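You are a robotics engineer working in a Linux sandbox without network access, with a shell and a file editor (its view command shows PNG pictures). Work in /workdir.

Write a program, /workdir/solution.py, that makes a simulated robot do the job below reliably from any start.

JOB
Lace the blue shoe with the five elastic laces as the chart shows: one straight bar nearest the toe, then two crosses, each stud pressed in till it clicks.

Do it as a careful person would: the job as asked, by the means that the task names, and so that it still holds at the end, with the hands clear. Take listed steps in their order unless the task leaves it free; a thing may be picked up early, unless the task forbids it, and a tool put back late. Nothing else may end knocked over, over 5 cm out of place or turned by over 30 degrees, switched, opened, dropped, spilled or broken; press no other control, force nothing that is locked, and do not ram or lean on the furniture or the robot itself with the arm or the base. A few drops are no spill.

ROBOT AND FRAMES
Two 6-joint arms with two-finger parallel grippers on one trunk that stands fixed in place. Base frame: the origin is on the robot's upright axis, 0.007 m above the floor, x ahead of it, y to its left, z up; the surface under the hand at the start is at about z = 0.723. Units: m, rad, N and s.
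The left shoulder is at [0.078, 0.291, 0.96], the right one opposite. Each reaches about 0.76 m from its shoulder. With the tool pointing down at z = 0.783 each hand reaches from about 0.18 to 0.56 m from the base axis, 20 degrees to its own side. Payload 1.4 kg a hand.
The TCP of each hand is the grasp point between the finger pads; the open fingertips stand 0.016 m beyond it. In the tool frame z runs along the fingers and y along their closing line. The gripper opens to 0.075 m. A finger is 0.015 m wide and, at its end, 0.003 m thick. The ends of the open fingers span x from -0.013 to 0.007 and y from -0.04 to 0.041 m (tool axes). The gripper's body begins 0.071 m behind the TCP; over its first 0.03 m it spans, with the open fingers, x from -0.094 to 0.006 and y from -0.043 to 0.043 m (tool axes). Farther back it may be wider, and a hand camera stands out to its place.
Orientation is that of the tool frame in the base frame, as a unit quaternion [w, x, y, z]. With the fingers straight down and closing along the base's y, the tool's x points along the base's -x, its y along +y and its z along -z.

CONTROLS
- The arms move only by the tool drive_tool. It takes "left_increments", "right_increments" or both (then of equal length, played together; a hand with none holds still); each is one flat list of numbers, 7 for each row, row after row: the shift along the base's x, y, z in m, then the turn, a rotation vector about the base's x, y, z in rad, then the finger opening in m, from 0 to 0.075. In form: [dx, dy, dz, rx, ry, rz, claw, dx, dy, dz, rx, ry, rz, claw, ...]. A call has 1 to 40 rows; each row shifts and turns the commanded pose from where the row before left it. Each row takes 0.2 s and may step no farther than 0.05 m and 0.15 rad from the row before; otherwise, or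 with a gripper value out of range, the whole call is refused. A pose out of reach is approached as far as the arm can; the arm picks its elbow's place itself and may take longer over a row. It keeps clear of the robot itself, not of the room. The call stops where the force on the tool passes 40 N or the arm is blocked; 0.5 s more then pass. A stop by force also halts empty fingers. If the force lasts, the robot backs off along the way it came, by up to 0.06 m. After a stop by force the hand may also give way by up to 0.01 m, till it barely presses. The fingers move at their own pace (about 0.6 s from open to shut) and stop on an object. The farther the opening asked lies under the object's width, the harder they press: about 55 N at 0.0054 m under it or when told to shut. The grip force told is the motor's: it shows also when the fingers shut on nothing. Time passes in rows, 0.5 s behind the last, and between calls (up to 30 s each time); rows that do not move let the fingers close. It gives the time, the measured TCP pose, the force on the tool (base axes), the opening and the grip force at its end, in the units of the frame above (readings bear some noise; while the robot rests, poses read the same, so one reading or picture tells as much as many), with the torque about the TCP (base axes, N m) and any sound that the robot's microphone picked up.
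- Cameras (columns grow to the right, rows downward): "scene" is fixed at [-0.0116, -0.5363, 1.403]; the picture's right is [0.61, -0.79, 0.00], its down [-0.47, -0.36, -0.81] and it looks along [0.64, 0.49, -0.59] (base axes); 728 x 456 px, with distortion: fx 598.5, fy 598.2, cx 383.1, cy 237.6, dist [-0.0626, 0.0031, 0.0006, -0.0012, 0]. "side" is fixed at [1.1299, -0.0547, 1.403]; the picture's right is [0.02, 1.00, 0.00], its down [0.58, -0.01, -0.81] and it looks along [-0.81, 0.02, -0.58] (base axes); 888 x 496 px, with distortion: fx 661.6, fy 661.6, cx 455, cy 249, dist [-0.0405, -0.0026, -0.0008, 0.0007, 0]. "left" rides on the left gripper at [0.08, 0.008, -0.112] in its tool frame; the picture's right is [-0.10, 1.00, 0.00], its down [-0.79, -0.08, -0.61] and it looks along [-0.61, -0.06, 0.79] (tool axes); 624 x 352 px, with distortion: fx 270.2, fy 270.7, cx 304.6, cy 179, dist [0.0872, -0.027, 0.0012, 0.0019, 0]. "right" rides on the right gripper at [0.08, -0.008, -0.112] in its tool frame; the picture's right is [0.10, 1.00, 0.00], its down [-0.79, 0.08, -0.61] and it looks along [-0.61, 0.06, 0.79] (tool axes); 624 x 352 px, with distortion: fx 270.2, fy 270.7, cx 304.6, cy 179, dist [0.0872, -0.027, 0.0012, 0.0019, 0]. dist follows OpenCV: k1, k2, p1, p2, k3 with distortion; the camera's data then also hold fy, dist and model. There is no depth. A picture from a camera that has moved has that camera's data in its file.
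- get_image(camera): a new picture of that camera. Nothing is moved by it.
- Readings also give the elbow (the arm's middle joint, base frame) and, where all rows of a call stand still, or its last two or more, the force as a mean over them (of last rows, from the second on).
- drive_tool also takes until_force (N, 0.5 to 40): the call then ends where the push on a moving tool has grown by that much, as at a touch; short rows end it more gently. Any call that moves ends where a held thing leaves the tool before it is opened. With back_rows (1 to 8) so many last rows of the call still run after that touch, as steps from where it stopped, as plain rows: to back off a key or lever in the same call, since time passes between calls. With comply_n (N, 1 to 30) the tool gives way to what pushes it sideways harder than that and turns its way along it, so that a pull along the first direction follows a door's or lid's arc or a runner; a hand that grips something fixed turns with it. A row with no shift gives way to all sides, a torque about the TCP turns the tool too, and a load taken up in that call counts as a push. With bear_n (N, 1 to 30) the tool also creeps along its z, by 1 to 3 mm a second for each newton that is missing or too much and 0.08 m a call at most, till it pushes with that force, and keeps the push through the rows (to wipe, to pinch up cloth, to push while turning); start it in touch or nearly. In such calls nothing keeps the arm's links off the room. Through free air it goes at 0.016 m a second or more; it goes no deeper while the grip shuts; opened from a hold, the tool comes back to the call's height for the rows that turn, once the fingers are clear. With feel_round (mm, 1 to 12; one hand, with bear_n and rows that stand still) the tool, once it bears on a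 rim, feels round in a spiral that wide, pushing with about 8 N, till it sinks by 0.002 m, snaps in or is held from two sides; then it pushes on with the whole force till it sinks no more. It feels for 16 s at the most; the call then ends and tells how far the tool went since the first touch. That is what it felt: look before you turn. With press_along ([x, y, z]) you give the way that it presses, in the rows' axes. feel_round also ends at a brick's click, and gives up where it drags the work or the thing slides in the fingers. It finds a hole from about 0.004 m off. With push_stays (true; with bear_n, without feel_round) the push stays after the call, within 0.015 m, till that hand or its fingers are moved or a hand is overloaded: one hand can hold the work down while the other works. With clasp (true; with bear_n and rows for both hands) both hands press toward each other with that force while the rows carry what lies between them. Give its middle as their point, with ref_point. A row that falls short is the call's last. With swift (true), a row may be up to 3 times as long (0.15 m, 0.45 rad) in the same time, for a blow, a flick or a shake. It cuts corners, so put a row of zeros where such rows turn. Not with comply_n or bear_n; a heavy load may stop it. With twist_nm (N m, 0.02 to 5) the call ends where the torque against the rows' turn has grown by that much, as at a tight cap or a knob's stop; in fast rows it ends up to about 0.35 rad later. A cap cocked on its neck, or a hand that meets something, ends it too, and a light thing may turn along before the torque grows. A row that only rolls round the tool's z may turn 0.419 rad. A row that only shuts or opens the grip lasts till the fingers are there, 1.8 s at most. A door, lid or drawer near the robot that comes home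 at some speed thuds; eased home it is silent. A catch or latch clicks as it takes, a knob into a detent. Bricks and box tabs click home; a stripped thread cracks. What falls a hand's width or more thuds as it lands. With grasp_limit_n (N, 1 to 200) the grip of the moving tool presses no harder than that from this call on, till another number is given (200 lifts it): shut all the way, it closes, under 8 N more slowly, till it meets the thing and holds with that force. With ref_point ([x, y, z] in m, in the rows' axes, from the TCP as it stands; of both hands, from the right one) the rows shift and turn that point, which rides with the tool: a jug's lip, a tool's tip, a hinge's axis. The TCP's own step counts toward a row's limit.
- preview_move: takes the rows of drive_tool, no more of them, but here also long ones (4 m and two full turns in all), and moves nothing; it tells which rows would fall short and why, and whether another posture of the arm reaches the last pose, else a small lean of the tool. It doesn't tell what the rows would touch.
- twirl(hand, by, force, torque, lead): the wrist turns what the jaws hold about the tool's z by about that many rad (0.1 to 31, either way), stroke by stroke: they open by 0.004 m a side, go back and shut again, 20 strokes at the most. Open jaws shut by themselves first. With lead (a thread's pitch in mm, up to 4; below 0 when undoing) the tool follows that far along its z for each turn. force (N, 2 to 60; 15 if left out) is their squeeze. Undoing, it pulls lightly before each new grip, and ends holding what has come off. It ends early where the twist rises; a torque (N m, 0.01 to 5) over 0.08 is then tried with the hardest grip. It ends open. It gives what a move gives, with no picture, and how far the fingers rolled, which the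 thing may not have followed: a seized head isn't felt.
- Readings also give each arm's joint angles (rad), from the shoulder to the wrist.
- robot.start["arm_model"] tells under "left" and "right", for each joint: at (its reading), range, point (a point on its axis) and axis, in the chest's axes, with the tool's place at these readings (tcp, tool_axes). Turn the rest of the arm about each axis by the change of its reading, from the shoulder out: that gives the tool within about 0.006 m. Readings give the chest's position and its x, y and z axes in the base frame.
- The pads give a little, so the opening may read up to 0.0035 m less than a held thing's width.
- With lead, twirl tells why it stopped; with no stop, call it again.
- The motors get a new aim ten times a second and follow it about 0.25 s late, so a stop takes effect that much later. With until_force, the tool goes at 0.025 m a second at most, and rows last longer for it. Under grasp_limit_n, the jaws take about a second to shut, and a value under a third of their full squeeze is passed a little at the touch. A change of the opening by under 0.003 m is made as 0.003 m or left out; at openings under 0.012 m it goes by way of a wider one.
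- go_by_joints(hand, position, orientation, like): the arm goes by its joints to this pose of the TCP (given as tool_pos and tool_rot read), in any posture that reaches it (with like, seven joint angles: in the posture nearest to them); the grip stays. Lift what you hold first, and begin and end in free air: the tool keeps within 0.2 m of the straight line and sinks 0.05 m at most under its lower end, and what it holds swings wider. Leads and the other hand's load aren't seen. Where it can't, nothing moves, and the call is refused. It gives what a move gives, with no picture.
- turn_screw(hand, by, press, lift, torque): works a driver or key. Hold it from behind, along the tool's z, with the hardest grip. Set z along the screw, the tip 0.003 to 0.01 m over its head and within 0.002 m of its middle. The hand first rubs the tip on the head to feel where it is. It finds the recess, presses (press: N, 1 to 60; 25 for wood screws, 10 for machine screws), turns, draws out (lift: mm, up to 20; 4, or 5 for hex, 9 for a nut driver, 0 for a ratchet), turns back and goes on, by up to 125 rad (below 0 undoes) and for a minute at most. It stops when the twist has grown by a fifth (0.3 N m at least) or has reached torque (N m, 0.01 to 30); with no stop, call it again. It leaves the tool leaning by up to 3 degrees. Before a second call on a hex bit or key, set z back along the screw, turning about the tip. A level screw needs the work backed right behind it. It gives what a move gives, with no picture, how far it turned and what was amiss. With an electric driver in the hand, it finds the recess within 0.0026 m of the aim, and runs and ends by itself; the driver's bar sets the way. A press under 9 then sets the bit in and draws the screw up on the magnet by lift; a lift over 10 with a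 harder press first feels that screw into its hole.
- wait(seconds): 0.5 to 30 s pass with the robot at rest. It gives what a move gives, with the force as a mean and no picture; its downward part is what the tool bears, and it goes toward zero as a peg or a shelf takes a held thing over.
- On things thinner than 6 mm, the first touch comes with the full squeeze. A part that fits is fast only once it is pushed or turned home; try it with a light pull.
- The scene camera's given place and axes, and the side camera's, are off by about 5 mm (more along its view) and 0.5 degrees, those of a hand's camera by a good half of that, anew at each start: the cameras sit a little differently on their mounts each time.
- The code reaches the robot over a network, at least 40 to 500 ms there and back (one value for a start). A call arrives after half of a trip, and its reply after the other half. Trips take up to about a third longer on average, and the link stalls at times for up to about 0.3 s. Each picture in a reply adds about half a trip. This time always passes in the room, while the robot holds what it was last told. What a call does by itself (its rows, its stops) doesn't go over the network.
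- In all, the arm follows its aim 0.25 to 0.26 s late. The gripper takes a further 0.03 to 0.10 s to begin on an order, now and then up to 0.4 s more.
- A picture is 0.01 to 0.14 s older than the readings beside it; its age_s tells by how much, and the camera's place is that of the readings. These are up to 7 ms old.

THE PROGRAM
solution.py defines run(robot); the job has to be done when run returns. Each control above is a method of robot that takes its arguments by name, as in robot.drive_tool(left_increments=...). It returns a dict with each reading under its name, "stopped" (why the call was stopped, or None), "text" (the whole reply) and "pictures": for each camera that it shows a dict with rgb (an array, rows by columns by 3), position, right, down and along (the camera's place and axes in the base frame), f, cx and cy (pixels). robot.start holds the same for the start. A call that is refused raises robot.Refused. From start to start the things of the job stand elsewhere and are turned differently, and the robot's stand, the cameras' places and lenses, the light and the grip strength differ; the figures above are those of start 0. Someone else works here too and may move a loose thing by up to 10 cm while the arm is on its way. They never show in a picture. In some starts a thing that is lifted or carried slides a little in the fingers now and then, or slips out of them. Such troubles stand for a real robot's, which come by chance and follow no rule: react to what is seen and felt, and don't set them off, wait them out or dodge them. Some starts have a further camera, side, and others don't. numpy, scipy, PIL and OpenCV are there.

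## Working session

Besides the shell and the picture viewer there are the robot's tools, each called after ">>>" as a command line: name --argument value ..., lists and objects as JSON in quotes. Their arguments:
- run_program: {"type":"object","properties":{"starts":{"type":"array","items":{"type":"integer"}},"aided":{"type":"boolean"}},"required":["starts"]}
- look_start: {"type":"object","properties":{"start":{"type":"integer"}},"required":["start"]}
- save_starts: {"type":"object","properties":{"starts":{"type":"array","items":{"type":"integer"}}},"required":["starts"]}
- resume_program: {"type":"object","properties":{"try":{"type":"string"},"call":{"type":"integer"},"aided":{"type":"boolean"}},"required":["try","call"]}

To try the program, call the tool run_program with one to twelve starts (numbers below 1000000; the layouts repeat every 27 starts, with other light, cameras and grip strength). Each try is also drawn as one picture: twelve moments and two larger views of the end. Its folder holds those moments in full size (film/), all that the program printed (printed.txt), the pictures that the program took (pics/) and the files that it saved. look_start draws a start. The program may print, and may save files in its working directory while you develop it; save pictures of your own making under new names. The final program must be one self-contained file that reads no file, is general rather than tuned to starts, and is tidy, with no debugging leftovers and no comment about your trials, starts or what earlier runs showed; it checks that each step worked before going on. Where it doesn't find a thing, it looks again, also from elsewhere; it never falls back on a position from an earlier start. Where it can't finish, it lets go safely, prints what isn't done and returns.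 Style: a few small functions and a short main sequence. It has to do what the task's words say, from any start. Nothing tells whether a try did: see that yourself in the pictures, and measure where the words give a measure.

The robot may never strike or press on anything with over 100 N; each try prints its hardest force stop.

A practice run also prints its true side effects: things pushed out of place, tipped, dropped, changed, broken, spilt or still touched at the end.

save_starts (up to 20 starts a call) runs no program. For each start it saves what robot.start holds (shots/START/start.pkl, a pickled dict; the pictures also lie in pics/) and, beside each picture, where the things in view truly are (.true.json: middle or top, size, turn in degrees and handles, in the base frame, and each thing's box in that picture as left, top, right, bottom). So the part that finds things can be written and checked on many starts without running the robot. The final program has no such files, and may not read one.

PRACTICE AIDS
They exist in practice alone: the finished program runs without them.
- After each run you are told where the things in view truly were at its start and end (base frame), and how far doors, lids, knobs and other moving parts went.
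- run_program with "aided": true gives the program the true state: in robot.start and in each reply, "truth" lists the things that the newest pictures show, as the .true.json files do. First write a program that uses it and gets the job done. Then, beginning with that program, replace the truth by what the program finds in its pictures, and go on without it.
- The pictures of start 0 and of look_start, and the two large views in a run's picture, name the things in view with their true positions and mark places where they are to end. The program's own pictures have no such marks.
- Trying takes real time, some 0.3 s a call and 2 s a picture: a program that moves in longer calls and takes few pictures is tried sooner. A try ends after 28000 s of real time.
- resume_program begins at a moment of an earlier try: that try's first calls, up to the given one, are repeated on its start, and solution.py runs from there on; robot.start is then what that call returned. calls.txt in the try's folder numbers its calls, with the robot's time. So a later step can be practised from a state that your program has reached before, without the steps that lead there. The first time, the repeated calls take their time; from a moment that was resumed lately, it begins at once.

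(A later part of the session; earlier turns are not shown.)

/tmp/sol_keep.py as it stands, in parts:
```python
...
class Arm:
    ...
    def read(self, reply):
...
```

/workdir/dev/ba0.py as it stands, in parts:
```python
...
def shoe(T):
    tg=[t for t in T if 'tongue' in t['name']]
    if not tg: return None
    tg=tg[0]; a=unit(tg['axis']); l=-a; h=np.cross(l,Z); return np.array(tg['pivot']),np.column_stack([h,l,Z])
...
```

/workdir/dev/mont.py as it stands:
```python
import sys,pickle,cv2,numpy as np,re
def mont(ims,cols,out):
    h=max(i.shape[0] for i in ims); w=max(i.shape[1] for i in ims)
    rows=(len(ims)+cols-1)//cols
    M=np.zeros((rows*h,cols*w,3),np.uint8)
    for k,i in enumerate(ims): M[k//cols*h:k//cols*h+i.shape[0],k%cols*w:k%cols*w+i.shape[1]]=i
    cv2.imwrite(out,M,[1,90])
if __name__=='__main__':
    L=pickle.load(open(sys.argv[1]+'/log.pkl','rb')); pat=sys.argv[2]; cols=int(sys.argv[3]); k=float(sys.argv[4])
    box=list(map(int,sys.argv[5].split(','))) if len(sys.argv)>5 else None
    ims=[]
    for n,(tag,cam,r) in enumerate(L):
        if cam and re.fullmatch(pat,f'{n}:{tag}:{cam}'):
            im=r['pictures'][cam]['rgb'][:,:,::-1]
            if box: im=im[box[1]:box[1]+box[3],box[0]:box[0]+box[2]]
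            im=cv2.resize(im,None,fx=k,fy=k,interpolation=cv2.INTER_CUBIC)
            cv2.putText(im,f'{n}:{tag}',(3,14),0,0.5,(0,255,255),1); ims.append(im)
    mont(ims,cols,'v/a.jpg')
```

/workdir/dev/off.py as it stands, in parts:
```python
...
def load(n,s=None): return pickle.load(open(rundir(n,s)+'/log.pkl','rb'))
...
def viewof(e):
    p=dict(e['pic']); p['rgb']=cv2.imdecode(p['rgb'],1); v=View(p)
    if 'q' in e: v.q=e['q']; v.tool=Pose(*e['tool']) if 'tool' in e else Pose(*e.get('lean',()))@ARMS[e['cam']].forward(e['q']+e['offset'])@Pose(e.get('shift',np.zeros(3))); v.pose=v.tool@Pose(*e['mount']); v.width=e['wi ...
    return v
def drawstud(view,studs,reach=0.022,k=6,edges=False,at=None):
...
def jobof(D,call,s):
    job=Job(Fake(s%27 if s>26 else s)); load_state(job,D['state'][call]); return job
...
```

```bash
cd /workdir && grep -l "pop" runs/04[1-3]_*/out.txt; python - <<'E'
import cv2,glob,numpy as np
fs=sorted(glob.glob('/workdir/runs/044_start46/pics/*.png')); print(fs[-3:])
a=cv2.imread([f for f in fs if 'right' in f][-1])[60:220,220:380]
exec(open('/workdir/dev/off.py').read())
D=load(43,46); ims=[cv2.resize(a,(380,380),interpolation=cv2.INTER_CUBIC)]
job=jobof(D,394,46)
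for e in D['log']:
    if e['call'] in(394,396,398,400,402):
        ims.append(cv2.resize(drawstud(viewof(e),[],0.04,at=job.shoe(EYELETS.p[2]*[1,0.6,1])),(380,380)))
mont(ims,3,'v/a.jpg')
E
```

```text
runs/041_start40/out.txt
['/workdir/runs/044_start46/pics/466_scene.png', '/workdir/runs/044_start46/pics/467_right.png']
```

View /workdir/v/a.jpg

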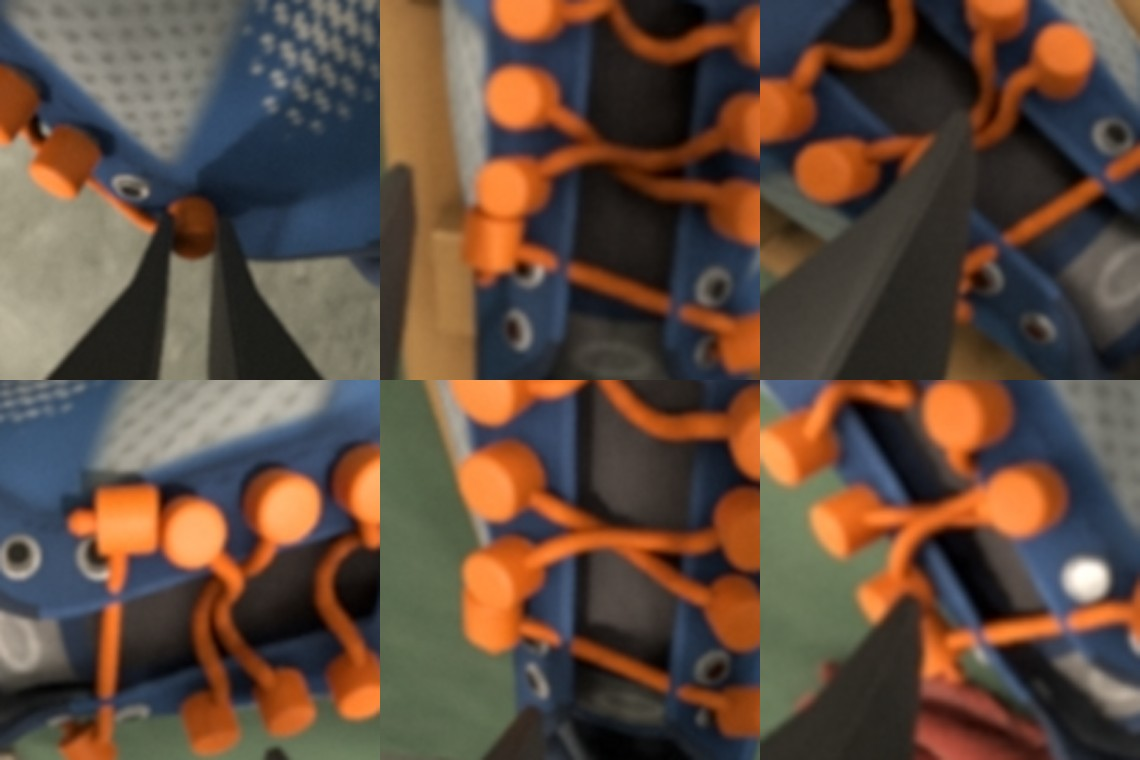

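```bash
cd /workdir && ls && ls src dev && wc -l src/* && cp -r src bak/src_043 && cat src/a_base.py src/b_arm.py
```

```text
bak
dev
pics
runs
shots
solution.py
src
start0
v
dev:
X0.npy
X1.npz
X2.npz
b.sh
ba0.py
ba1.py
ba2.py
cost.npz
crops.py
e1.py
e2.py
e3.py
e4.py
ed.py
fing.py
ho.py
hooks.py
k1.py
k2.py
k3.py
kin.npz
kin.pkl
lib0.py
lib1.py
lib2.py
lint.py
loose.py
ls.py
mk.sh
mont.py
o.sh
off.py
pc.py
pick.py
pr.py
se.py
show.py
st.py
sum.py
surf.py
two.py
views.pkl
x0.py
x1.py
x2.py
x3.py
x4.py
x5.py
x6.py

src:
a_base.py
b_arm.py
c_shoe.py
d_stud.py
e_find.py
f_plan.py
g_survey.py
h_skills.py
i_main.py
  130 src/a_base.py
  337 src/b_arm.py
  128 src/c_shoe.py
  134 src/d_stud.py
   78 src/e_find.py
  253 src/f_plan.py
  186 src/g_survey.py
  270 src/h_skills.py
   65 src/i_main.py
 1581 total
"""Lace the blue shoe with five elastic laces: a bar at the toe, then two crosses.

One hand lifts a lace out of the holder, the right hand takes the stud that dangles
and presses it into its eyelet, then picks the other stud off the shoe and presses
that in too. Every step is aimed and checked with the hand cameras.
"""
import copy
from contextlib import suppress

import cv2
import numpy as np
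from scipy.ndimage import map_coordinates
from scipy.optimize import least_squares
from scipy.spatial import cKDTree
from scipy.spatial.transform import Rotation

MM = 1e-3
DEG = np.pi / 180
AHEAD, LEFT, UP = np.eye(3)


class Trouble(Exception):
    """A step did not work out."""


# ---------------------------------------------------------------- geometry

def norm(v):
    return np.linalg.norm(v, axis=-1)


def dot(a, b):
    return (a * b).sum(-1)


def unit(v):
    v = np.asarray(v, float)
    return v / np.maximum(norm(v), 1e-12)[..., None]


def turn(rotvec):
    rotvec = np.asarray(rotvec, float)
    return Rotation.from_rotvec(rotvec.reshape(-1, 3)).as_matrix().reshape(rotvec.shape + (3,))


def rotvec(R):
    return Rotation.from_matrix(R.reshape(-1, 3, 3)).as_rotvec().reshape(R.shape[:-1])


def axes(z, x):
    """Rotation with this z axis and its x axis as near to x as can be."""
    z, x = np.broadcast_arrays(unit(z), np.asarray(x, float))
    x = unit(x - z * dot(x, z)[..., None])
    return np.stack([x, np.cross(z, x), z], -1)


def grid(*ranges):
    return np.stack(np.meshgrid(*ranges, indexing="ij"), -1).reshape(-1, len(ranges))


def circle(radius, count):
    angle = np.arange(count) * 2 * np.pi / count
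    return radius * np.stack([np.cos(angle), np.sin(angle), 0 * angle], -1)


def sphere(count):
    z, angle = np.linspace(-1, 1, count + 2)[1:-1], 2.39996 * np.arange(count)
    return np.c_[np.sqrt(1 - z * z) * np.cos(angle), np.sqrt(1 - z * z) * np.sin(angle), z]


class Pose:
    """A rigid transform, or an array of them."""

    def __init__(self, p=(0, 0, 0), R=np.eye(3)):
        p = np.asarray(p, float)
        shape = np.broadcast_shapes(p.shape[:-1], R.shape[:-2])
        self.p = np.array(np.broadcast_to(p, shape + (3,)))
        self.R = np.array(np.broadcast_to(R, shape + (3, 3)))
        self.x, self.y, self.z = np.moveaxis(self.R, -1, 0)

    def __matmul__(self, other):
        return Pose(self.p + (self.R @ other.p[..., None])[..., 0], self.R @ other.R)

    def __call__(self, points):
        return points @ np.swapaxes(self.R, -1, -2) + (self.p[..., None, :] if np.ndim(points) > 1 else self.p)

    def __getitem__(self, index):
        return Pose(self.p[index], self.R[index])

    def __add__(self, shift):
        return Pose(self.p + shift, self.R)

    def inverse(self):
        back = np.swapaxes(self.R, -1, -2)
        return Pose(-(back @ self.p[..., None])[..., 0], back)

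    def nudged(self, change):
        return Pose(self.p + change[..., :3], turn(change[..., 3:]) @ self.R)


def meeting(points, ways):
    """The place nearest to lines through these points along these unit ways."""
    across = np.eye(3) - ways[:, :, None] * ways[:, None]
    return np.linalg.solve(across.sum(0), (across @ points[..., None]).sum(0))[:, 0]


def slid(thing, change):
    """A level thing shifted and turned by (x, y, z, yaw)."""
    return Pose(thing.p + change[..., :3], turn(UP * change[..., 3:]) @ thing.R)


def fit(residuals, spread, guess=None, rounds=25):
    """Robust least squares for parameters expected within `spread` of zero."""
    spread = np.asarray(spread, float)
    start = np.zeros(len(spread)) if guess is None else guess / spread
    found = least_squares(lambda x: np.r_[np.ravel(residuals(x * spread)), x], start,
                          loss="soft_l1", max_nfev=rounds, ftol=1e-5)
    return found.x * spread


def anneal(score, tries, spread, rounds=15, keep=60):
    """The parameters with the best score, and that score, bred from `tries` by ever smaller random steps."""
    dice = np.random.default_rng(0)
    for size in np.geomspace(1, 0.03, rounds):
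        scores = np.concatenate([score(part) for part in np.array_split(tries, len(tries) // 4000 + 1)])
        best = tries[np.argsort(-scores)[:keep]]
        tries = np.vstack([best, *(best + size * dice.normal(0, spread, (12, *best.shape)))])
    return best[0], scores.max()


# ---------------------------------------------------------------- arms

SHOULDER_OUT, UPPER_ARM, FOREARM, FOREARM_BEND, WRIST = 0.02, 0.264, 0.25224, 0.2402, 0.074
TCP_FROM_WRIST = np.array([0.044, 0, 0.1663])
JOINTS = [0, 1, 3, 4, 5, 6]
STIFFNESS = np.array([80, 80, 80, 12, 12, 11])
FRICTION_LAG = np.array([[7, 22, 14, 12, 19, 14], [-7, -29, -18, -14, -16, -14]]) * 1e-3
GEAR_PLAY = np.array([3.1, 1.5, 0.6, 1, 1.8, 1.2]) * 1e-3


def sag(q):
    """How far the arm's weight bends each joint beyond its reading."""
    _, lift, elbow, wrist, swing, _ = np.moveaxis(q, -1, 0)
    pitch = lift + elbow + wrist
    fore = 5.2 * np.sin(lift + elbow - FOREARM_BEND) + 1.7 * np.sin(pitch)
    return 1e-3 * np.stack([0 * lift, 9 * np.sin(lift) + fore, fore, 10 * np.sin(pitch),
                            -6.5 * np.cos(pitch) * np.cos(swing), 0 * lift], -1)


class Arm:
    """Kinematics and motion of one arm. Joint friction is met by commanding each joint a little ahead."""

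    def __init__(self, robot, side):
        self.robot, self.side = robot, side
        self.sign = 1 if side == "right" else -1
        self.base = np.array([0.06, -0.3 * self.sign, 0.96])
        self.low, self.high = np.array(robot.start["arm_model"][side]["range"])[JOINTS].T
        self.set_errors(np.zeros(14))
        self.lag = FRICTION_LAG.copy()
        self.mount = self.held = None
        self.claw, self.clicked = 0.075, False
        self.command = np.array(robot.start[side + "_joint angles"])[JOINTS]
        self.read(robot.start)

    def forward(self, q):
        q = np.moveaxis(q, -1, 0)[..., None]
        out = AHEAD * np.cos(q[0]) + LEFT * np.sin(self.sign * q[0])

        def link(angle):
            return out * np.sin(angle) + UP * np.cos(angle)

        pitch = q[1] + q[2] + q[3]
        wrist = (self.base + SHOULDER_OUT * out + UPPER_ARM * link(q[1])
                 + FOREARM * link(q[1] + q[2] - FOREARM_BEND) + WRIST * link(pitch))
        z = link(pitch) * np.sin(q[4]) + self.sign * np.cross(UP, out) * np.cos(q[4])
        x = link(pitch + np.pi / 2)
        R = axes(z, x * np.cos(q[5]) + self.sign * np.cross(z, x) * np.sin(q[5]))
        return Pose(wrist + R @ TCP_FROM_WRIST, R)

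    def solve(self, pose):
        """Joint readings for a true pose, and the angle to spare before a limit (below 0: out of reach)."""
        pose = self.stand.inverse() @ pose @ self.hand.inverse()
        wrist = pose.p - pose.R @ TCP_FROM_WRIST - self.base
        out = unit(wrist * [1, 1, 0])
        pitch = np.arctan2(dot(pose.z, out), pose.z[..., 2]) % (2 * np.pi)
        x = out * np.cos(pitch)[..., None] - UP * np.sin(pitch)[..., None]
        roll = self.sign * np.arctan2(dot(np.cross(x, pose.x), pose.z), dot(x, pose.x))
        swing = np.arccos(np.clip(self.sign * dot(pose.z, np.cross(UP, out)), -1, 1))
        far = dot(wrist, out) - SHOULDER_OUT - WRIST * np.sin(pitch)
        high = wrist[..., 2] - WRIST * np.cos(pitch)
        stretch = (far ** 2 + high ** 2 - UPPER_ARM ** 2 - FOREARM ** 2) / (2 * UPPER_ARM * FOREARM)
        bend = np.arccos(np.clip(stretch, -1, 0.955))
        lift = np.arctan2(far, high) - np.arctan2(FOREARM * np.sin(bend), UPPER_ARM + FOREARM * np.cos(bend))
        elbow = bend + FOREARM_BEND
        q = np.stack([self.sign * np.arctan2(out[..., 1], out[..., 0]), lift, elbow,
                      pitch - lift - elbow, swing, roll], -1)
        q -= self.offset + sag(q - self.offset)
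        spare = np.minimum(q - self.low, self.high - q).min(-1)
        return q, np.minimum.reduce([spare, 3 * (0.957 - stretch), np.sin(swing) - 0.35])

    def jacobian(self, q):
        here, moved = self.forward(q), self.forward(q + 1e-5 * np.eye(6))
        return np.c_[moved.p - here.p, rotvec(moved.R @ here.R.T)].T / 1e-5

    def true_pose(self, q):
        return self.stand @ self.forward(q + self.offset + sag(q)) @ self.hand

    def set_errors(self, errors):
        """Take on the joints' offsets (6), the hand's own (6) and the lean of the arm's base (2)."""
        self.offset = errors[:6]
        self.hand = Pose(MM * np.array([-0.8, 0, -0.7])).nudged(errors[6:12])
        self.stand = Pose(R=turn([errors[12], errors[13] - 0.017, 0]))
        middle = np.array([0, 0.5, 1.7, 1.1, np.pi / 2, 0])
        self.stand += self.forward(middle).p - self.true_pose(middle).p

    @property
    def pose(self):
        return self.true_pose(self.q)

    @property
    def holding(self):
        return self.held is not None and 7.5 * MM < self.width < 12 * MM

    def read(self, reply):
        q = np.array(reply[self.side + "_joint angles"])[JOINTS]
        J = self.jacobian(q)[:3]
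        rest = reply[self.side + "_tool_pos"] - self.forward(q).p
        q += J.T @ np.linalg.solve(J @ J.T + 0.03 * np.eye(3), rest)
        self.q = q - np.clip(3 * (self.command - q), -GEAR_PLAY, GEAR_PLAY)
        self.width = reply[self.side + "_grip_width"]
        self.clicked |= "snap" in reply["text"] or "click" in reply["text"]
        self.reply = reply

    def increments(self, path):
        poses = self.forward(np.array(path))
        return np.c_[np.diff(poses.p, axis=0), rotvec(poses.R[1:] @ poses.inverse().R[:-1])]

    def drive(self, commands, claws=()):
        """Send joint commands, one a row, as the tool increments that they amount to."""
        path = [self.command]
        for q in np.clip(commands, self.low + 0.02, self.high - 0.02):
            eighths = self.increments(np.linspace(path[-1], q, 9))
            parts = int(8 * (norm(eighths.reshape(8, 2, 3)) / (0.045, 0.135)).max()) + 1
            path += list(np.linspace(path[-1], q, parts + 1)[1:])
        rows = np.c_[self.increments(path), np.full(len(path) - 1, self.claw)]
        rows[:len(claws), 6] = claws
        for first in range(0, len(rows), 40):
            reply = self.robot.drive_tool(**{self.side + "_increments": rows[first:first + 40].ravel().tolist()})
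            self.command = path[min(first + 40, len(rows))]
            self.read(reply)
            note_move(self)
            if reply["stopped"] or "out of reach" in reply["text"]:
                self.command = self.q
                self.anchor()
                raise Trouble(f"the {self.side} arm was stopped")

    def anchor(self):
        """Make the commanded pose known again, as the robot may have changed it."""
        q, here = self.q, self.forward(self.q)
        with suppress(self.robot.Refused):
            reply = self.robot.go_by_joints(
                hand=self.side, position=here.p.tolist(), like=np.insert(q, 2, 0).tolist(),
                orientation=np.roll(Rotation.from_matrix(here.R).as_quat(), 1).tolist())
            self.command = q
            self.read(reply)

    def resting(self):
        """The command that holds the joints where they are, well short of making them slip."""
        return self.q + np.clip(self.command - self.q, *(0.5 * self.lag[::-1]))

    def follow(self, path, free=True):
        """Move through joint readings; in free air, learn how far each joint trails its command."""
        last, way, commands = self.q, np.zeros(6), [self.resting()]
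        for q in path:
            moving = abs(q - last) > 0.001
            way, last = np.where(moving, np.sign(q - last), way), np.where(moving, q, last)
            commands.append(np.where(moving, q + np.where(way > 0, *self.lag), commands[-1]))
        before, (*commands, end) = self.q, commands
        easing = [end + (commands[-1] - end) * left for left in (0.4, 0.18, 0.07, 0, 0)]
        self.drive(commands[1:] + easing)
        trail = self.command - self.q
        for k, sense in enumerate((1, -1)):
            trust = np.where(sense * (self.q - before) > 0.002, 0.4, 0.8 * (sense * (trail - self.lag[k]) > 0))
            ratio = np.clip(trail / FRICTION_LAG[k], 0.2, 2.0)
            self.lag[k] += free * trust * (way == sense) * (ratio * FRICTION_LAG[k] - self.lag[k])

    def move(self, goal, step, free=True):
        """Go to a pose with the fingertips in a straight line, easing in."""
        here = self.pose
        shift, spin = goal(FINGERTIP) - here(FINGERTIP), rotvec(goal.R @ here.R.T)
        count = int(1.25 * max(norm(shift) / step, norm(spin) / min(20 * step, 0.125))) + 1
        t = np.interp(np.arange(1, count + 1) / count, [0, 0.6, 0.8, 1], [0, 0.74, 0.93, 1])[:, None]
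        path, spare = self.solve(pointing(here(FINGERTIP) + shift * t, turn(spin * t) @ here.R))
        if spare[-1] < 0:
            raise Trouble(f"the {self.side} hand cannot reach there")
        self.follow(path, free)

    def settle(self, goal, within):
        """Creep to a pose till the readings agree with it."""
        lag = self.lag.copy()
        for allowed in np.geomspace(within, 3 * MM, 8):
            self.move(goal, 0.008)
            note("settle", (goal.inverse() @ self.pose).p / MM, (self.q - self.solve(goal)[0]) * 1e3)
            if norm(self.pose.p - goal.p) < allowed:
                return
        self.lag = lag
        raise Trouble(f"something is in the way of the {self.side} hand")

    def grip(self):
        """Bring the fingers up to a stud little by little, then shut them."""
        claws, self.claw = np.linspace(self.claw, 2 * HEAD_RADIUS, 3), 0
        self.drive([self.resting()] * 6, claws)

    def release(self, opening):
        """Open the fingers, which may make the robot shift the commanded pose."""
        self.claw, self.held = opening, None
        self.read(self.robot.drive_tool(**{self.side + "_increments": [0] * 6 + [opening]}))
        note_move(self)
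        self.anchor()

    def look(self):
        view = View(self.robot.get_image(camera=self.side)["pictures"][self.side])
        if self.mount is None:
            self.mount = self.forward(self.q).inverse() @ view.pose
        view.pose, view.q, view.tool, view.width = self.pose @ self.mount, self.q, self.pose, self.width
        note_view(self, view)
        return view


# ---------------------------------------------------------------- pictures

class View:
    """A picture with its camera's pose and lens."""

    def __init__(self, picture):
        self.rgb = np.asarray(picture["rgb"], np.float32)
        self.pose = Pose(picture["position"], axes(picture["along"], picture["right"]))
        self.focal = np.array([picture["f"], picture.get("fy", picture["f"])])
        self.centre = np.array([picture["cx"], picture["cy"]])
        self.dist = np.array(picture.get("dist", np.zeros(5)), float)

    def at(self, pose):
        view = copy.copy(self)
        view.pose = pose
        return view

    def project(self, points):
        local = (points - self.pose.p) @ self.pose.R
        x, y = np.moveaxis(local[..., :2] / np.maximum(local[..., 2:], 1e-3), -1, 0)
        k1, k2, p1, p2, k3 = self.dist
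        r = np.minimum(x * x + y * y, 3)
        gain = 1 + r * (k1 + r * (k2 + r * k3))
        return self.centre + self.focal * np.stack([x * gain + 2 * p1 * x * y + p2 * (r + 2 * x * x),
                                                    y * gain + 2 * p2 * x * y + p1 * (r + 2 * y * y)], -1)

    def rays(self, pixels):
        flat = ((np.asarray(pixels, float) - self.centre) / self.focal).reshape(-1, 1, 2)
        flat = cv2.undistortPoints(flat, np.eye(3), self.dist)[:, 0]
        return unit(np.c_[flat, np.ones(len(flat))] @ self.pose.R.T)

    def pixel_size(self, points):
        return (points - self.pose.p) @ self.pose.z / self.focal[0]


def realign(view, thing, marks, found, spread):
    """A level thing slid so that its marks come to the pixels where they were found."""
    pixels = np.reshape(list(found.values()), (-1, 2))
    return slid(thing, fit(lambda x: view.project(slid(thing, x)(marks[list(found)])) - pixels, spread))


def sample(image, pixels, order=1):
    return map_coordinates(image, [pixels[..., 1], pixels[..., 0]], order=order)


def blur(image, sigma):
    return cv2.GaussianBlur(np.asarray(image, np.float32), (0, 0), sigma)


def edges(image, pixels, normals, span):
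    """Where the image rises most steeply along each normal, and how steeply (0 where there is no edge)."""
    steps = np.arange(-span, span + 0.01, 0.05)
    slope = np.gradient(sample(image, pixels[:, None] + steps[:, None] * normals[:, None], 3), 0.05, axis=1)
    best = slope.argmax(1)
    return pixels + steps[best, None] * normals, slope.max(1) * (abs(steps[best]) < span - 0.12)


# ---------------------------------------------------------------- the hand

# Straight edges of a finger's outline: x, distance from its pad, z (tool frame).
FINGER_EDGES = MM * np.array([[(-36, 1.24, -20), (-8.39, -0.26, 11)], [(-2.5, 0.14, 16), (6.5, 0.11, 16)],
                              [(6.5, 0.11, 16), (6.5, 2.2, 16)], [(6.89, 3.05, 14), (6.87, 6.29, -4)],
                              [(7.15, 8.4, -14), (7.1, 14.33, -28)]])
FINGER_SAMPLES = (24, 8, 3, 16, 12)
FINGERTIP = np.array([1, 0, 15]) * MM
SIGHT = unit([-0.53, 0, 0.85])


def pointing(place, R):
    """The tool pose that has the fingertips at this place."""
    return Pose(place - R @ FINGERTIP, R)


def finger_outline(view, width, side):
    """Pixels on the outline of one finger, with their outward normals; the view is in the tool frame."""
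    def pixels(slide):
        points = np.vstack([a + (b - a) * (np.arange(1, n + 1)[:, None] / (n + 1) + slide)
                            for (a, b), n in zip(FINGER_EDGES, FINGER_SAMPLES)])
        return view.project((points + LEFT * width / 2) * [1, side, 1])

    along = pixels(0.01) - pixels(0)
    return pixels(0), unit(along[:, ::-1] * [side, -side])


def calibrate_camera(arm, view):
    """Find where the hand's camera truly sits, from the outline of the open fingers."""
    image = blur(np.log(view.rgb[..., 1] + 10), 0.7)

    def outlines(change):
        return [finger_outline(view.at(arm.mount.nudged(change)), arm.width, side) for side in (-1, 1)]

    def pixels(change):
        return np.vstack([p for p, _ in outlines(change)])

    shifts, rough = grid(range(-18, 19), range(-18, 19))[:, None], []
    for p, n in outlines(np.zeros(6)):
        contrast = sample(image, p + shifts + 1.5 * n) - sample(image, p + shifts - 1.5 * n)
        rough.append(p + shifts[np.minimum(contrast, 0.5).mean(1).argmax()])
    spread = [5 * MM] * 3 + [0.003] * 3
    change = fit(lambda c: (pixels(c) - np.vstack(rough)) / 3, spread)
    for span in (3, 1.5):
        normals = np.vstack([n for _, n in outlines(change)])
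        seen, slope = edges(np.exp(image), pixels(change), normals, span)
        change = fit(lambda c: dot(pixels(c) - seen, normals)[slope > 3] / 0.3, spread, change)
    agree = np.mean((abs(dot(pixels(change) - seen, normals)) < 0.5) & (slope > 3))
    note("camera", arm.side, change * 1e3, agree)
    if agree > 0.8:
        arm.mount = arm.mount.nudged(change)
    return agree > 0.8


def finger_back(z):
    return np.interp(z, [-0.07, -0.055, -0.02, 0.016], [-0.095, -0.085, -0.036, -0.004])


def finger_thickness(z):
    return np.interp(z, [-0.07, -0.012, 0.016], [0.03, 0.0077, 0.0027])


def hand_points(opening):
    """Points on the fingers, the gripper's body, its camera and the wrist (tool frame)."""
    points = []
    for z in np.array([16, 12, 7, 1, -7, -17, -30, -45, -58]) * MM:
        for x in np.linspace(finger_back(z), 0.007, 5):
            points += [(x, side * (opening / 2 + t), z) for side in (-1, 1) for t in (0, finger_thickness(z))]
    return np.vstack([points, grid([-0.094, -0.044, 0.006], [-0.048, 0, 0.048], [-0.071, -0.1]),
                      grid([0.07, 0.11], [-0.024, 0.024], [-0.098, -0.138]),
                      grid([-0.1, -0.005], [-0.04, 0.04], [-0.15, -0.2])])


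def finger_distance(points, opening):
    """Distance of points (tool frame) from the nearer finger."""
    x, y, z = np.moveaxis(points, -1, 0)
    inward = abs(y) - opening / 2
    return np.maximum.reduce([x - 0.007, 0.75 * (finger_back(z) - x), z - 0.016, -0.07 - z,
                              -inward, inward - finger_thickness(z)])
```

```bash
cd /workdir && cat src/f_plan.py
```

```text
# ---------------------------------------------------------------- planning moves

OPENING = 20 * MM


class Job:
    """What is known of the work."""

    def __init__(self, robot):
        self.robot = robot
        self.left, self.right = Arm(robot, "left"), Arm(robot, "right")
        self.shoe = self.holder = None
        self.stock = list(range(5))  # the laces in the holder
        self.order = LACING.tolist()
        self.seated = []  # the eyelets with a stud in them
        self.astray = None  # where a lace between holder and shoe was last known to be
        self.regrips = 0  # how often the present stud has been given up for a new grip
        self.stuck = False  # whether its peg has been set into the eyelet; drawing it out would lift the shoe
        self.missed = []  # how the hand was turned where it failed to take it

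    @property
    def to_do(self):
        return [e for e in self.order if e not in self.seated]

    @property
    def hole(self):
        return self.shoe @ EYELETS[self.to_do[0]]

    @property
    def tethered(self):
        """Whether the present lace has one stud in the shoe already."""
        return PARTNERS[self.to_do[0]] in self.seated

    def other(self, arm):
        return self.left if arm is self.right else self.right

    def ground(self, points, throat=THROAT):
        """Distance of points from the table, the shoe and the holder."""
        x, y, z = np.moveaxis(self.holder.inverse()(points), -1, 0)
        holder = np.maximum.reduce([abs(x) - 0.055, abs(y) - 0.11, z + 0.006])
        return np.minimum.reduce([shoe_distance(self.shoe.inverse()(points), throat), holder, z + TABLE_BELOW_HOLDER])

    def studs(self):
        """The poses of the studs in the shoe and in the holder."""
        seated = self.shoe @ SEATED_STUDS[self.seated]
        stock = self.holder @ HOLDER_STUDS[self.stock + [k + 5 for k in self.stock]]
        return Pose(np.r_[seated.p, stock.p], np.r_[seated.R, stock.R])

    def from_studs(self, points):
        """Distance of points from the heads of those studs."""
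        local = self.studs().inverse()(points.reshape(-1, 3))
        apart = np.maximum(norm(local[..., :2]) - HEAD_RADIUS, abs(local[..., 2]) - HEAD_HALF)
        return apart.min(0, initial=1).reshape(points.shape[:-1])

    def clearance(self, points):
        return np.minimum(self.ground(points), self.from_studs(points))

    def in_hole(self, stud):
        """Whether a stud stands so squarely in the next eyelet that it may be stuck there."""
        stud = self.hole.inverse() @ stud
        return stud.z[2] > 0.88 and norm(stud(0.8 * PEG_TIP)[:2]) < 3.5 * MM and stud(PEG_TIP)[2] > -2 * MM

    def tugs(self, studs):
        """Whether the present lace would pull at the shoe with its free stud in any of these poses."""
        anchor = self.shoe(SEATED_STUDS.p[PARTNERS[self.to_do[0]]])
        return self.tethered and norm(studs.p - anchor).max() > LACE_LENGTH + 3 * MM

    def in_sight(self, view, place):
        return self.clearance(place + np.outer(np.arange(0.008, 0.06, 0.002), unit(view.pose.p - place))).min() > -MM


def strain(job, arm, tools, opening, sunk=0, other=None):
    """How awkward tool poses are: near 0 when well in reach and clear of everything, over 1 when not.

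    `sunk` is how far the ground is known to lie under its model here, `other` where the other hand will be.
    """
    spare = arm.solve(tools)[1]
    tools, shape = tools[spare > 0], hand_points(opening)
    points, from_tips = tools(shape), norm(shape - FINGERTIP)
    other_hand = cKDTree((other or job.other(arm).pose)(hand_points(job.other(arm).width)))
    heads = tools.inverse()(job.studs()(HEAD_POINTS).reshape(-1, 3))
    gaps = [(job.ground(points) + sunk - 0.06 * from_tips).min(-1),
            np.c_[finger_distance(heads, opening), job.from_studs(points[:, shape[:, 2] > 0.01])].min(-1),
            (other_hand.query(points, distance_upper_bound=0.1)[0] - 0.02 - 0.15 * from_tips).min(-1) / 6]
    cost = np.full(len(spare), np.inf)
    cost[spare > 0] = np.exp(-np.array(gaps) / (1.2 * MM)).sum(0)
    return cost + np.exp(-abs(spare) / 0.1) + 4 * np.exp(-abs(spare) / 0.025)


def best_of(costs, what):
    note("   best", what, np.min(costs))
    if np.min(costs) > 6:
        raise Trouble(f"there is no room {what}")
    return np.argmin(costs)


def travel(job, arm, goal, step=0.035, sunk=0):
    """Take the fingertips to the goal, straight or in as low an arc as keeps the hand clear."""
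    q, spare = arm.solve(goal)
    if spare < 0:
        raise Trouble(f"the {arm.side} hand cannot reach there")
    start, shift = arm.pose(FINGERTIP), goal(FINGERTIP) - arm.pose(FINGERTIP)
    paths, costs = [], []
    for arc in (0, 0.006, 0.015, 0.03, 0.06, 0.1):
        count = int(1.5 * max((norm(shift) + arc) / step, norm(q - arm.q) / 0.16)) + 2
        t = np.sin(np.linspace(0, np.pi / 2, count + 1)[1:, None]) ** 2
        R = arm.true_pose(arm.q + (q - arm.q) * t).R
        path = arm.solve(pointing(start + shift * t + UP * arc * np.sin(np.pi * t) ** 0.7, R))[0]
        paths.append(np.vstack([path[:-1].clip(arm.low + 0.04, arm.high - 0.04), q]))
        tools = arm.true_pose(paths[-1][:-1])
        costs.append(strain(job, arm, tools, max(arm.width, arm.claw), sunk).max() + 8 * arc)
        if arm.held is not None:
            studs = tools @ arm.held
            costs[-1] += 0.2 * (job.clearance(studs(STUD_POINTS)).min() + sunk < MM) + 150 * arc * job.tugs(studs)
    arm.follow(paths[best_of(np.array(costs) / 3, f"for the {arm.side} hand to get there")])


def peek(job, arm, target, way, gap, roll=0):
    """A picture of a target `gap` beyond the fingertips, looking as nearly along `way` as the arm can.

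    The camera keeps to the side of the arm's base, turned by `roll`.
    """
    side = turn(UP * roll) @ unit((arm.base - target) * [1, 1, 0]) - UP
    ways = sphere(1500)
    ways = np.repeat(ways[np.argsort(-ways @ way)[:250]], 5, 0)
    rolls = np.tile([-1, -0.5, 0, 0.5, 1], 250)
    R = axes(ways, side) @ turn(UP * rolls[:, None]) @ axes(SIGHT, AHEAD).T
    tools = pointing(target - gap * ways, R)
    level = job.ground(target[None], -1)
    rise = np.min([(job.ground(target - far * ways, -1) - level) / far for far in (0.02, 0.06)], 0)
    cost = 10 * (1 - ways @ unit(way)) + 0.2 * rolls ** 2 + 10 * np.maximum(0.3 - rise, 0)
    travel(job, arm, tools[best_of(cost + strain(job, arm, tools, arm.claw, -8 * MM), "to look")])
    return arm.look()


def all_grasps():
    """Ways to hold a stud, as its pose in the tool frame; the fingertips keep off its cord and its underside."""
    spin, tilt, shallow, ahead = grid(np.arange(0, 360, 15) * DEG, np.r_[-90:95:5, 110:270:20] * DEG, [0, 1], [0, 1]).T
    R, slant = turn(-LEFT * tilt[:, None]) @ turn(UP * spin[:, None]), abs(np.sin(tilt))
    over_cord = abs(np.sin(spin)) > 0.55
    depth = np.where(over_cord, 0.3 - 1.5 * slant ** 2, 2 - 3.2 * slant) - shallow * (1.3 + 2 * slant)
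    shift = np.outer(1 - 3 * slant ** 4, UP) + np.outer(2.5 * ahead, AHEAD) - depth[:, None] * R[..., 2]
    return Pose(FINGERTIP + MM * shift, R)


GRASPS = all_grasps()
PLAIN_GRASP = Pose(FINGERTIP, axes(UP, LEFT))
# A dangling stud is met from a little below, so that the upper finger does not push its cord away.
FROM_BELOW = Pose(MM * np.array([-2, 0, -1]), turn(-0.1 * LEFT))
SQUARE = np.r_[[np.zeros(3)], circle(6 * DEG, 4)]
ASKEW = np.vstack([circle(lean * DEG, 8) for lean in (20, 32, 45, 58)])


def flimsiness(grasp):
    """How much of a stud's head the fingers leave uncovered: 0 for a full grip, about 1 for a shallow one."""
    out = (grasp.p - FINGERTIP) / MM
    return np.maximum(dot(out, grasp.z) - 0.7, 0) / 1.5 + np.maximum(out[..., 0] - 1, 0) / 1.5


def best_seat(job, grasp, leans):
    """The handiest of these leans for a held stud with its peg in the next eyelet: its cost and the stud's pose."""
    spins = np.repeat(np.arange(-60, 61, 15) * DEG, len(leans))
    leans = np.tile(leans, (9, 1))
    tips = Pose(UP * MM * (5.7 - 7 * norm(leans))[:, None], turn(leans) @ turn(UP * spins[:, None]))
    studs = job.hole @ tips @ Pose(-PEG_TIP)
    costs = (strain(job, job.right, studs @ grasp.inverse(), 15 * MM, 2 * MM) + spins ** 2
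             + 0.8 * norm(leans) + 2 * np.maximum(norm(leans) - 0.56, 0)
             + np.exp(-job.from_studs(studs(HEAD_POINTS)).min(1) / MM - 1))
    return costs.min(), studs[costs.argmin()]


def plan_seat(job, grasp):
    """How to bring a held stud into the next eyelet: the cost, its pose, and whether it can be pressed home so.

    If not, it is only stood askew in the eyelet, to be gripped anew.
    """
    cost, stud = best_seat(job, grasp, SQUARE)
    cost += grasp.z[0] ** 2 + 8 * (1 - grasp.z[2]) ** 2 + 0.15 * flimsiness(grasp)
    bother = 0.8 + 0.4 * job.regrips
    if job.tethered and cost > bother:
        detour, askew = best_seat(job, grasp, ASKEW)
        if min(bother, 2.5) + detour < cost:
            return min(bother, 2.5) + detour, askew, False
    return cost, stud, True


def meeting_places(job):
    """Poses in which a stud may dangle for the right hand to take it, the handiest first."""
    return Pose([0.47, 0.24, job.holder.p[2] + 0.155], axes(grid([0.15, 0.7, 1.6], [1], [0.1]), UP))


def plan_meeting(job, held, grasp):
    """How to hold a lace out for the right hand's grasp: the cost, the dangling stud's pose and the left hand's."""
    dangling = meeting_places(job)
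    bends = np.vstack([circle(bend, 24) for bend in (0.1, 0.6, 1.1, 1.5)])
    lifts = UP * (LACE_LENGTH - 0.004 * norm(bends)[:, None] ** 2) - 0.01 * np.cross(UP, bends)
    tools = Pose(dangling.p[:, None] + lifts, turn(bends) @ axes(dangling.z * [1, 1, 0], -UP)[:, None]) @ held.inverse()
    costs = np.array([strain(job, job.left, tools[k], 0.03, other=taking) + 0.5 * (1 + tools.z[k] @ taking.z)
                      + strain(job, job.right, taking + np.outer([0, -0.05], taking.z), OPENING, other=Pose()).sum()
                      + 0.5 * abs(bends @ dangling.z[k]) + 0.8 * (k > 0)
                      for k, taking in enumerate(dangling @ (grasp @ FROM_BELOW).inverse())])
    k, bend = np.unravel_index(costs.argmin(), costs.shape)
    return costs.min(), dangling[k], tools[k, bend]


def onward_cost(job, arm, grasp):
    """How awkward it is to go on with a stud in this grasp; at worst it has to be put down again."""
    return min(plan_meeting(job, grasp, PLAIN_GRASP)[0] / 2 if arm is job.left else plan_seat(job, grasp)[0], 4)


def plan_reach(job, arm, stud, tool, sunk=0):
    """How best to bring the open fingers round a stud: the cost, the tool's last pose, and the way back from there."""
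    swing, lean, aside = grid(np.arange(-60, 61, 20) * DEG, [-0.2, 0, 0.2], [-2 * MM, 0, 2 * MM]).T
    ends, ways = tool + np.outer(aside, tool.y), unit(np.c_[np.sin(swing), lean, -np.cos(swing)]) @ tool.R.T
    costs = []
    for far in (0, 4, 8, 13, 20, 35):
        tools = ends + far * MM * ways
        room = finger_distance(tools.inverse()(stud(HEAD_POINTS)), arm.claw).min(-1)
        costs.append(strain(job, arm, tools, arm.claw, sunk) + np.exp(-room / (1.2 * MM)))
    costs = np.max(costs, 0) + 0.02 * swing ** 2 + 0.1 * abs(lean)
    return costs.min(), ends[costs.argmin()], ways[costs.argmin()]


def choose_grasp(job, arm, costs, further=lambda k: 0):
    """The grasp that is best for both taking a stud and going on with it; `further` costs are slow to work out."""
    totals = np.full(len(costs), np.inf)
    costs = costs + 0.1 * flimsiness(GRASPS)
    for k in np.argsort(costs):
        if costs[k] < min(totals.min(), 11):
            totals[k] = costs[k] + onward_cost(job, arm, GRASPS[k])
            if totals[k] == totals.min():
                totals[k] += max(further(k), 0)
    return GRASPS[best_of(0.4 * totals, "to take hold of the stud")]


def plan_pickup(job, arm, stud, sunk):
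    """The best grasp for a loose stud; the fingers must not shut on a stud beside it as well."""
    tools = stud @ GRASPS.inverse()
    least = strain(job, arm, tools, arm.claw - 4 * MM, sunk)
    pinch = finger_distance(tools.inverse()(job.studs()(HEAD_POINTS).reshape(-1, 3)), 10 * MM).min(-1)
    missed = sum(np.exp(-(norm(rotvec(tools.R @ R.T)) / 0.35) ** 2) for R in job.missed)
    costs = least + 3 * np.exp(-pinch / (1.2 * MM)) + missed
    return choose_grasp(job, arm, costs, lambda k: plan_reach(job, arm, stud, tools[k], sunk)[0] - least[k])


def way_back(job, arm):
    """The clearest direction between the finger pads in which the hand can leave its place."""
    tool, angles = arm.pose, np.arange(-60, 61, 15) * DEG
    ways = turn(tool.y * angles[:, None]) @ -tool.z
    costs = sum(strain(job, arm, tool + far * ways, max(arm.claw, arm.width)) for far in (0.005, 0.015, 0.035))
    return ways[np.argmin(costs + 0.02 * angles ** 2)]
```

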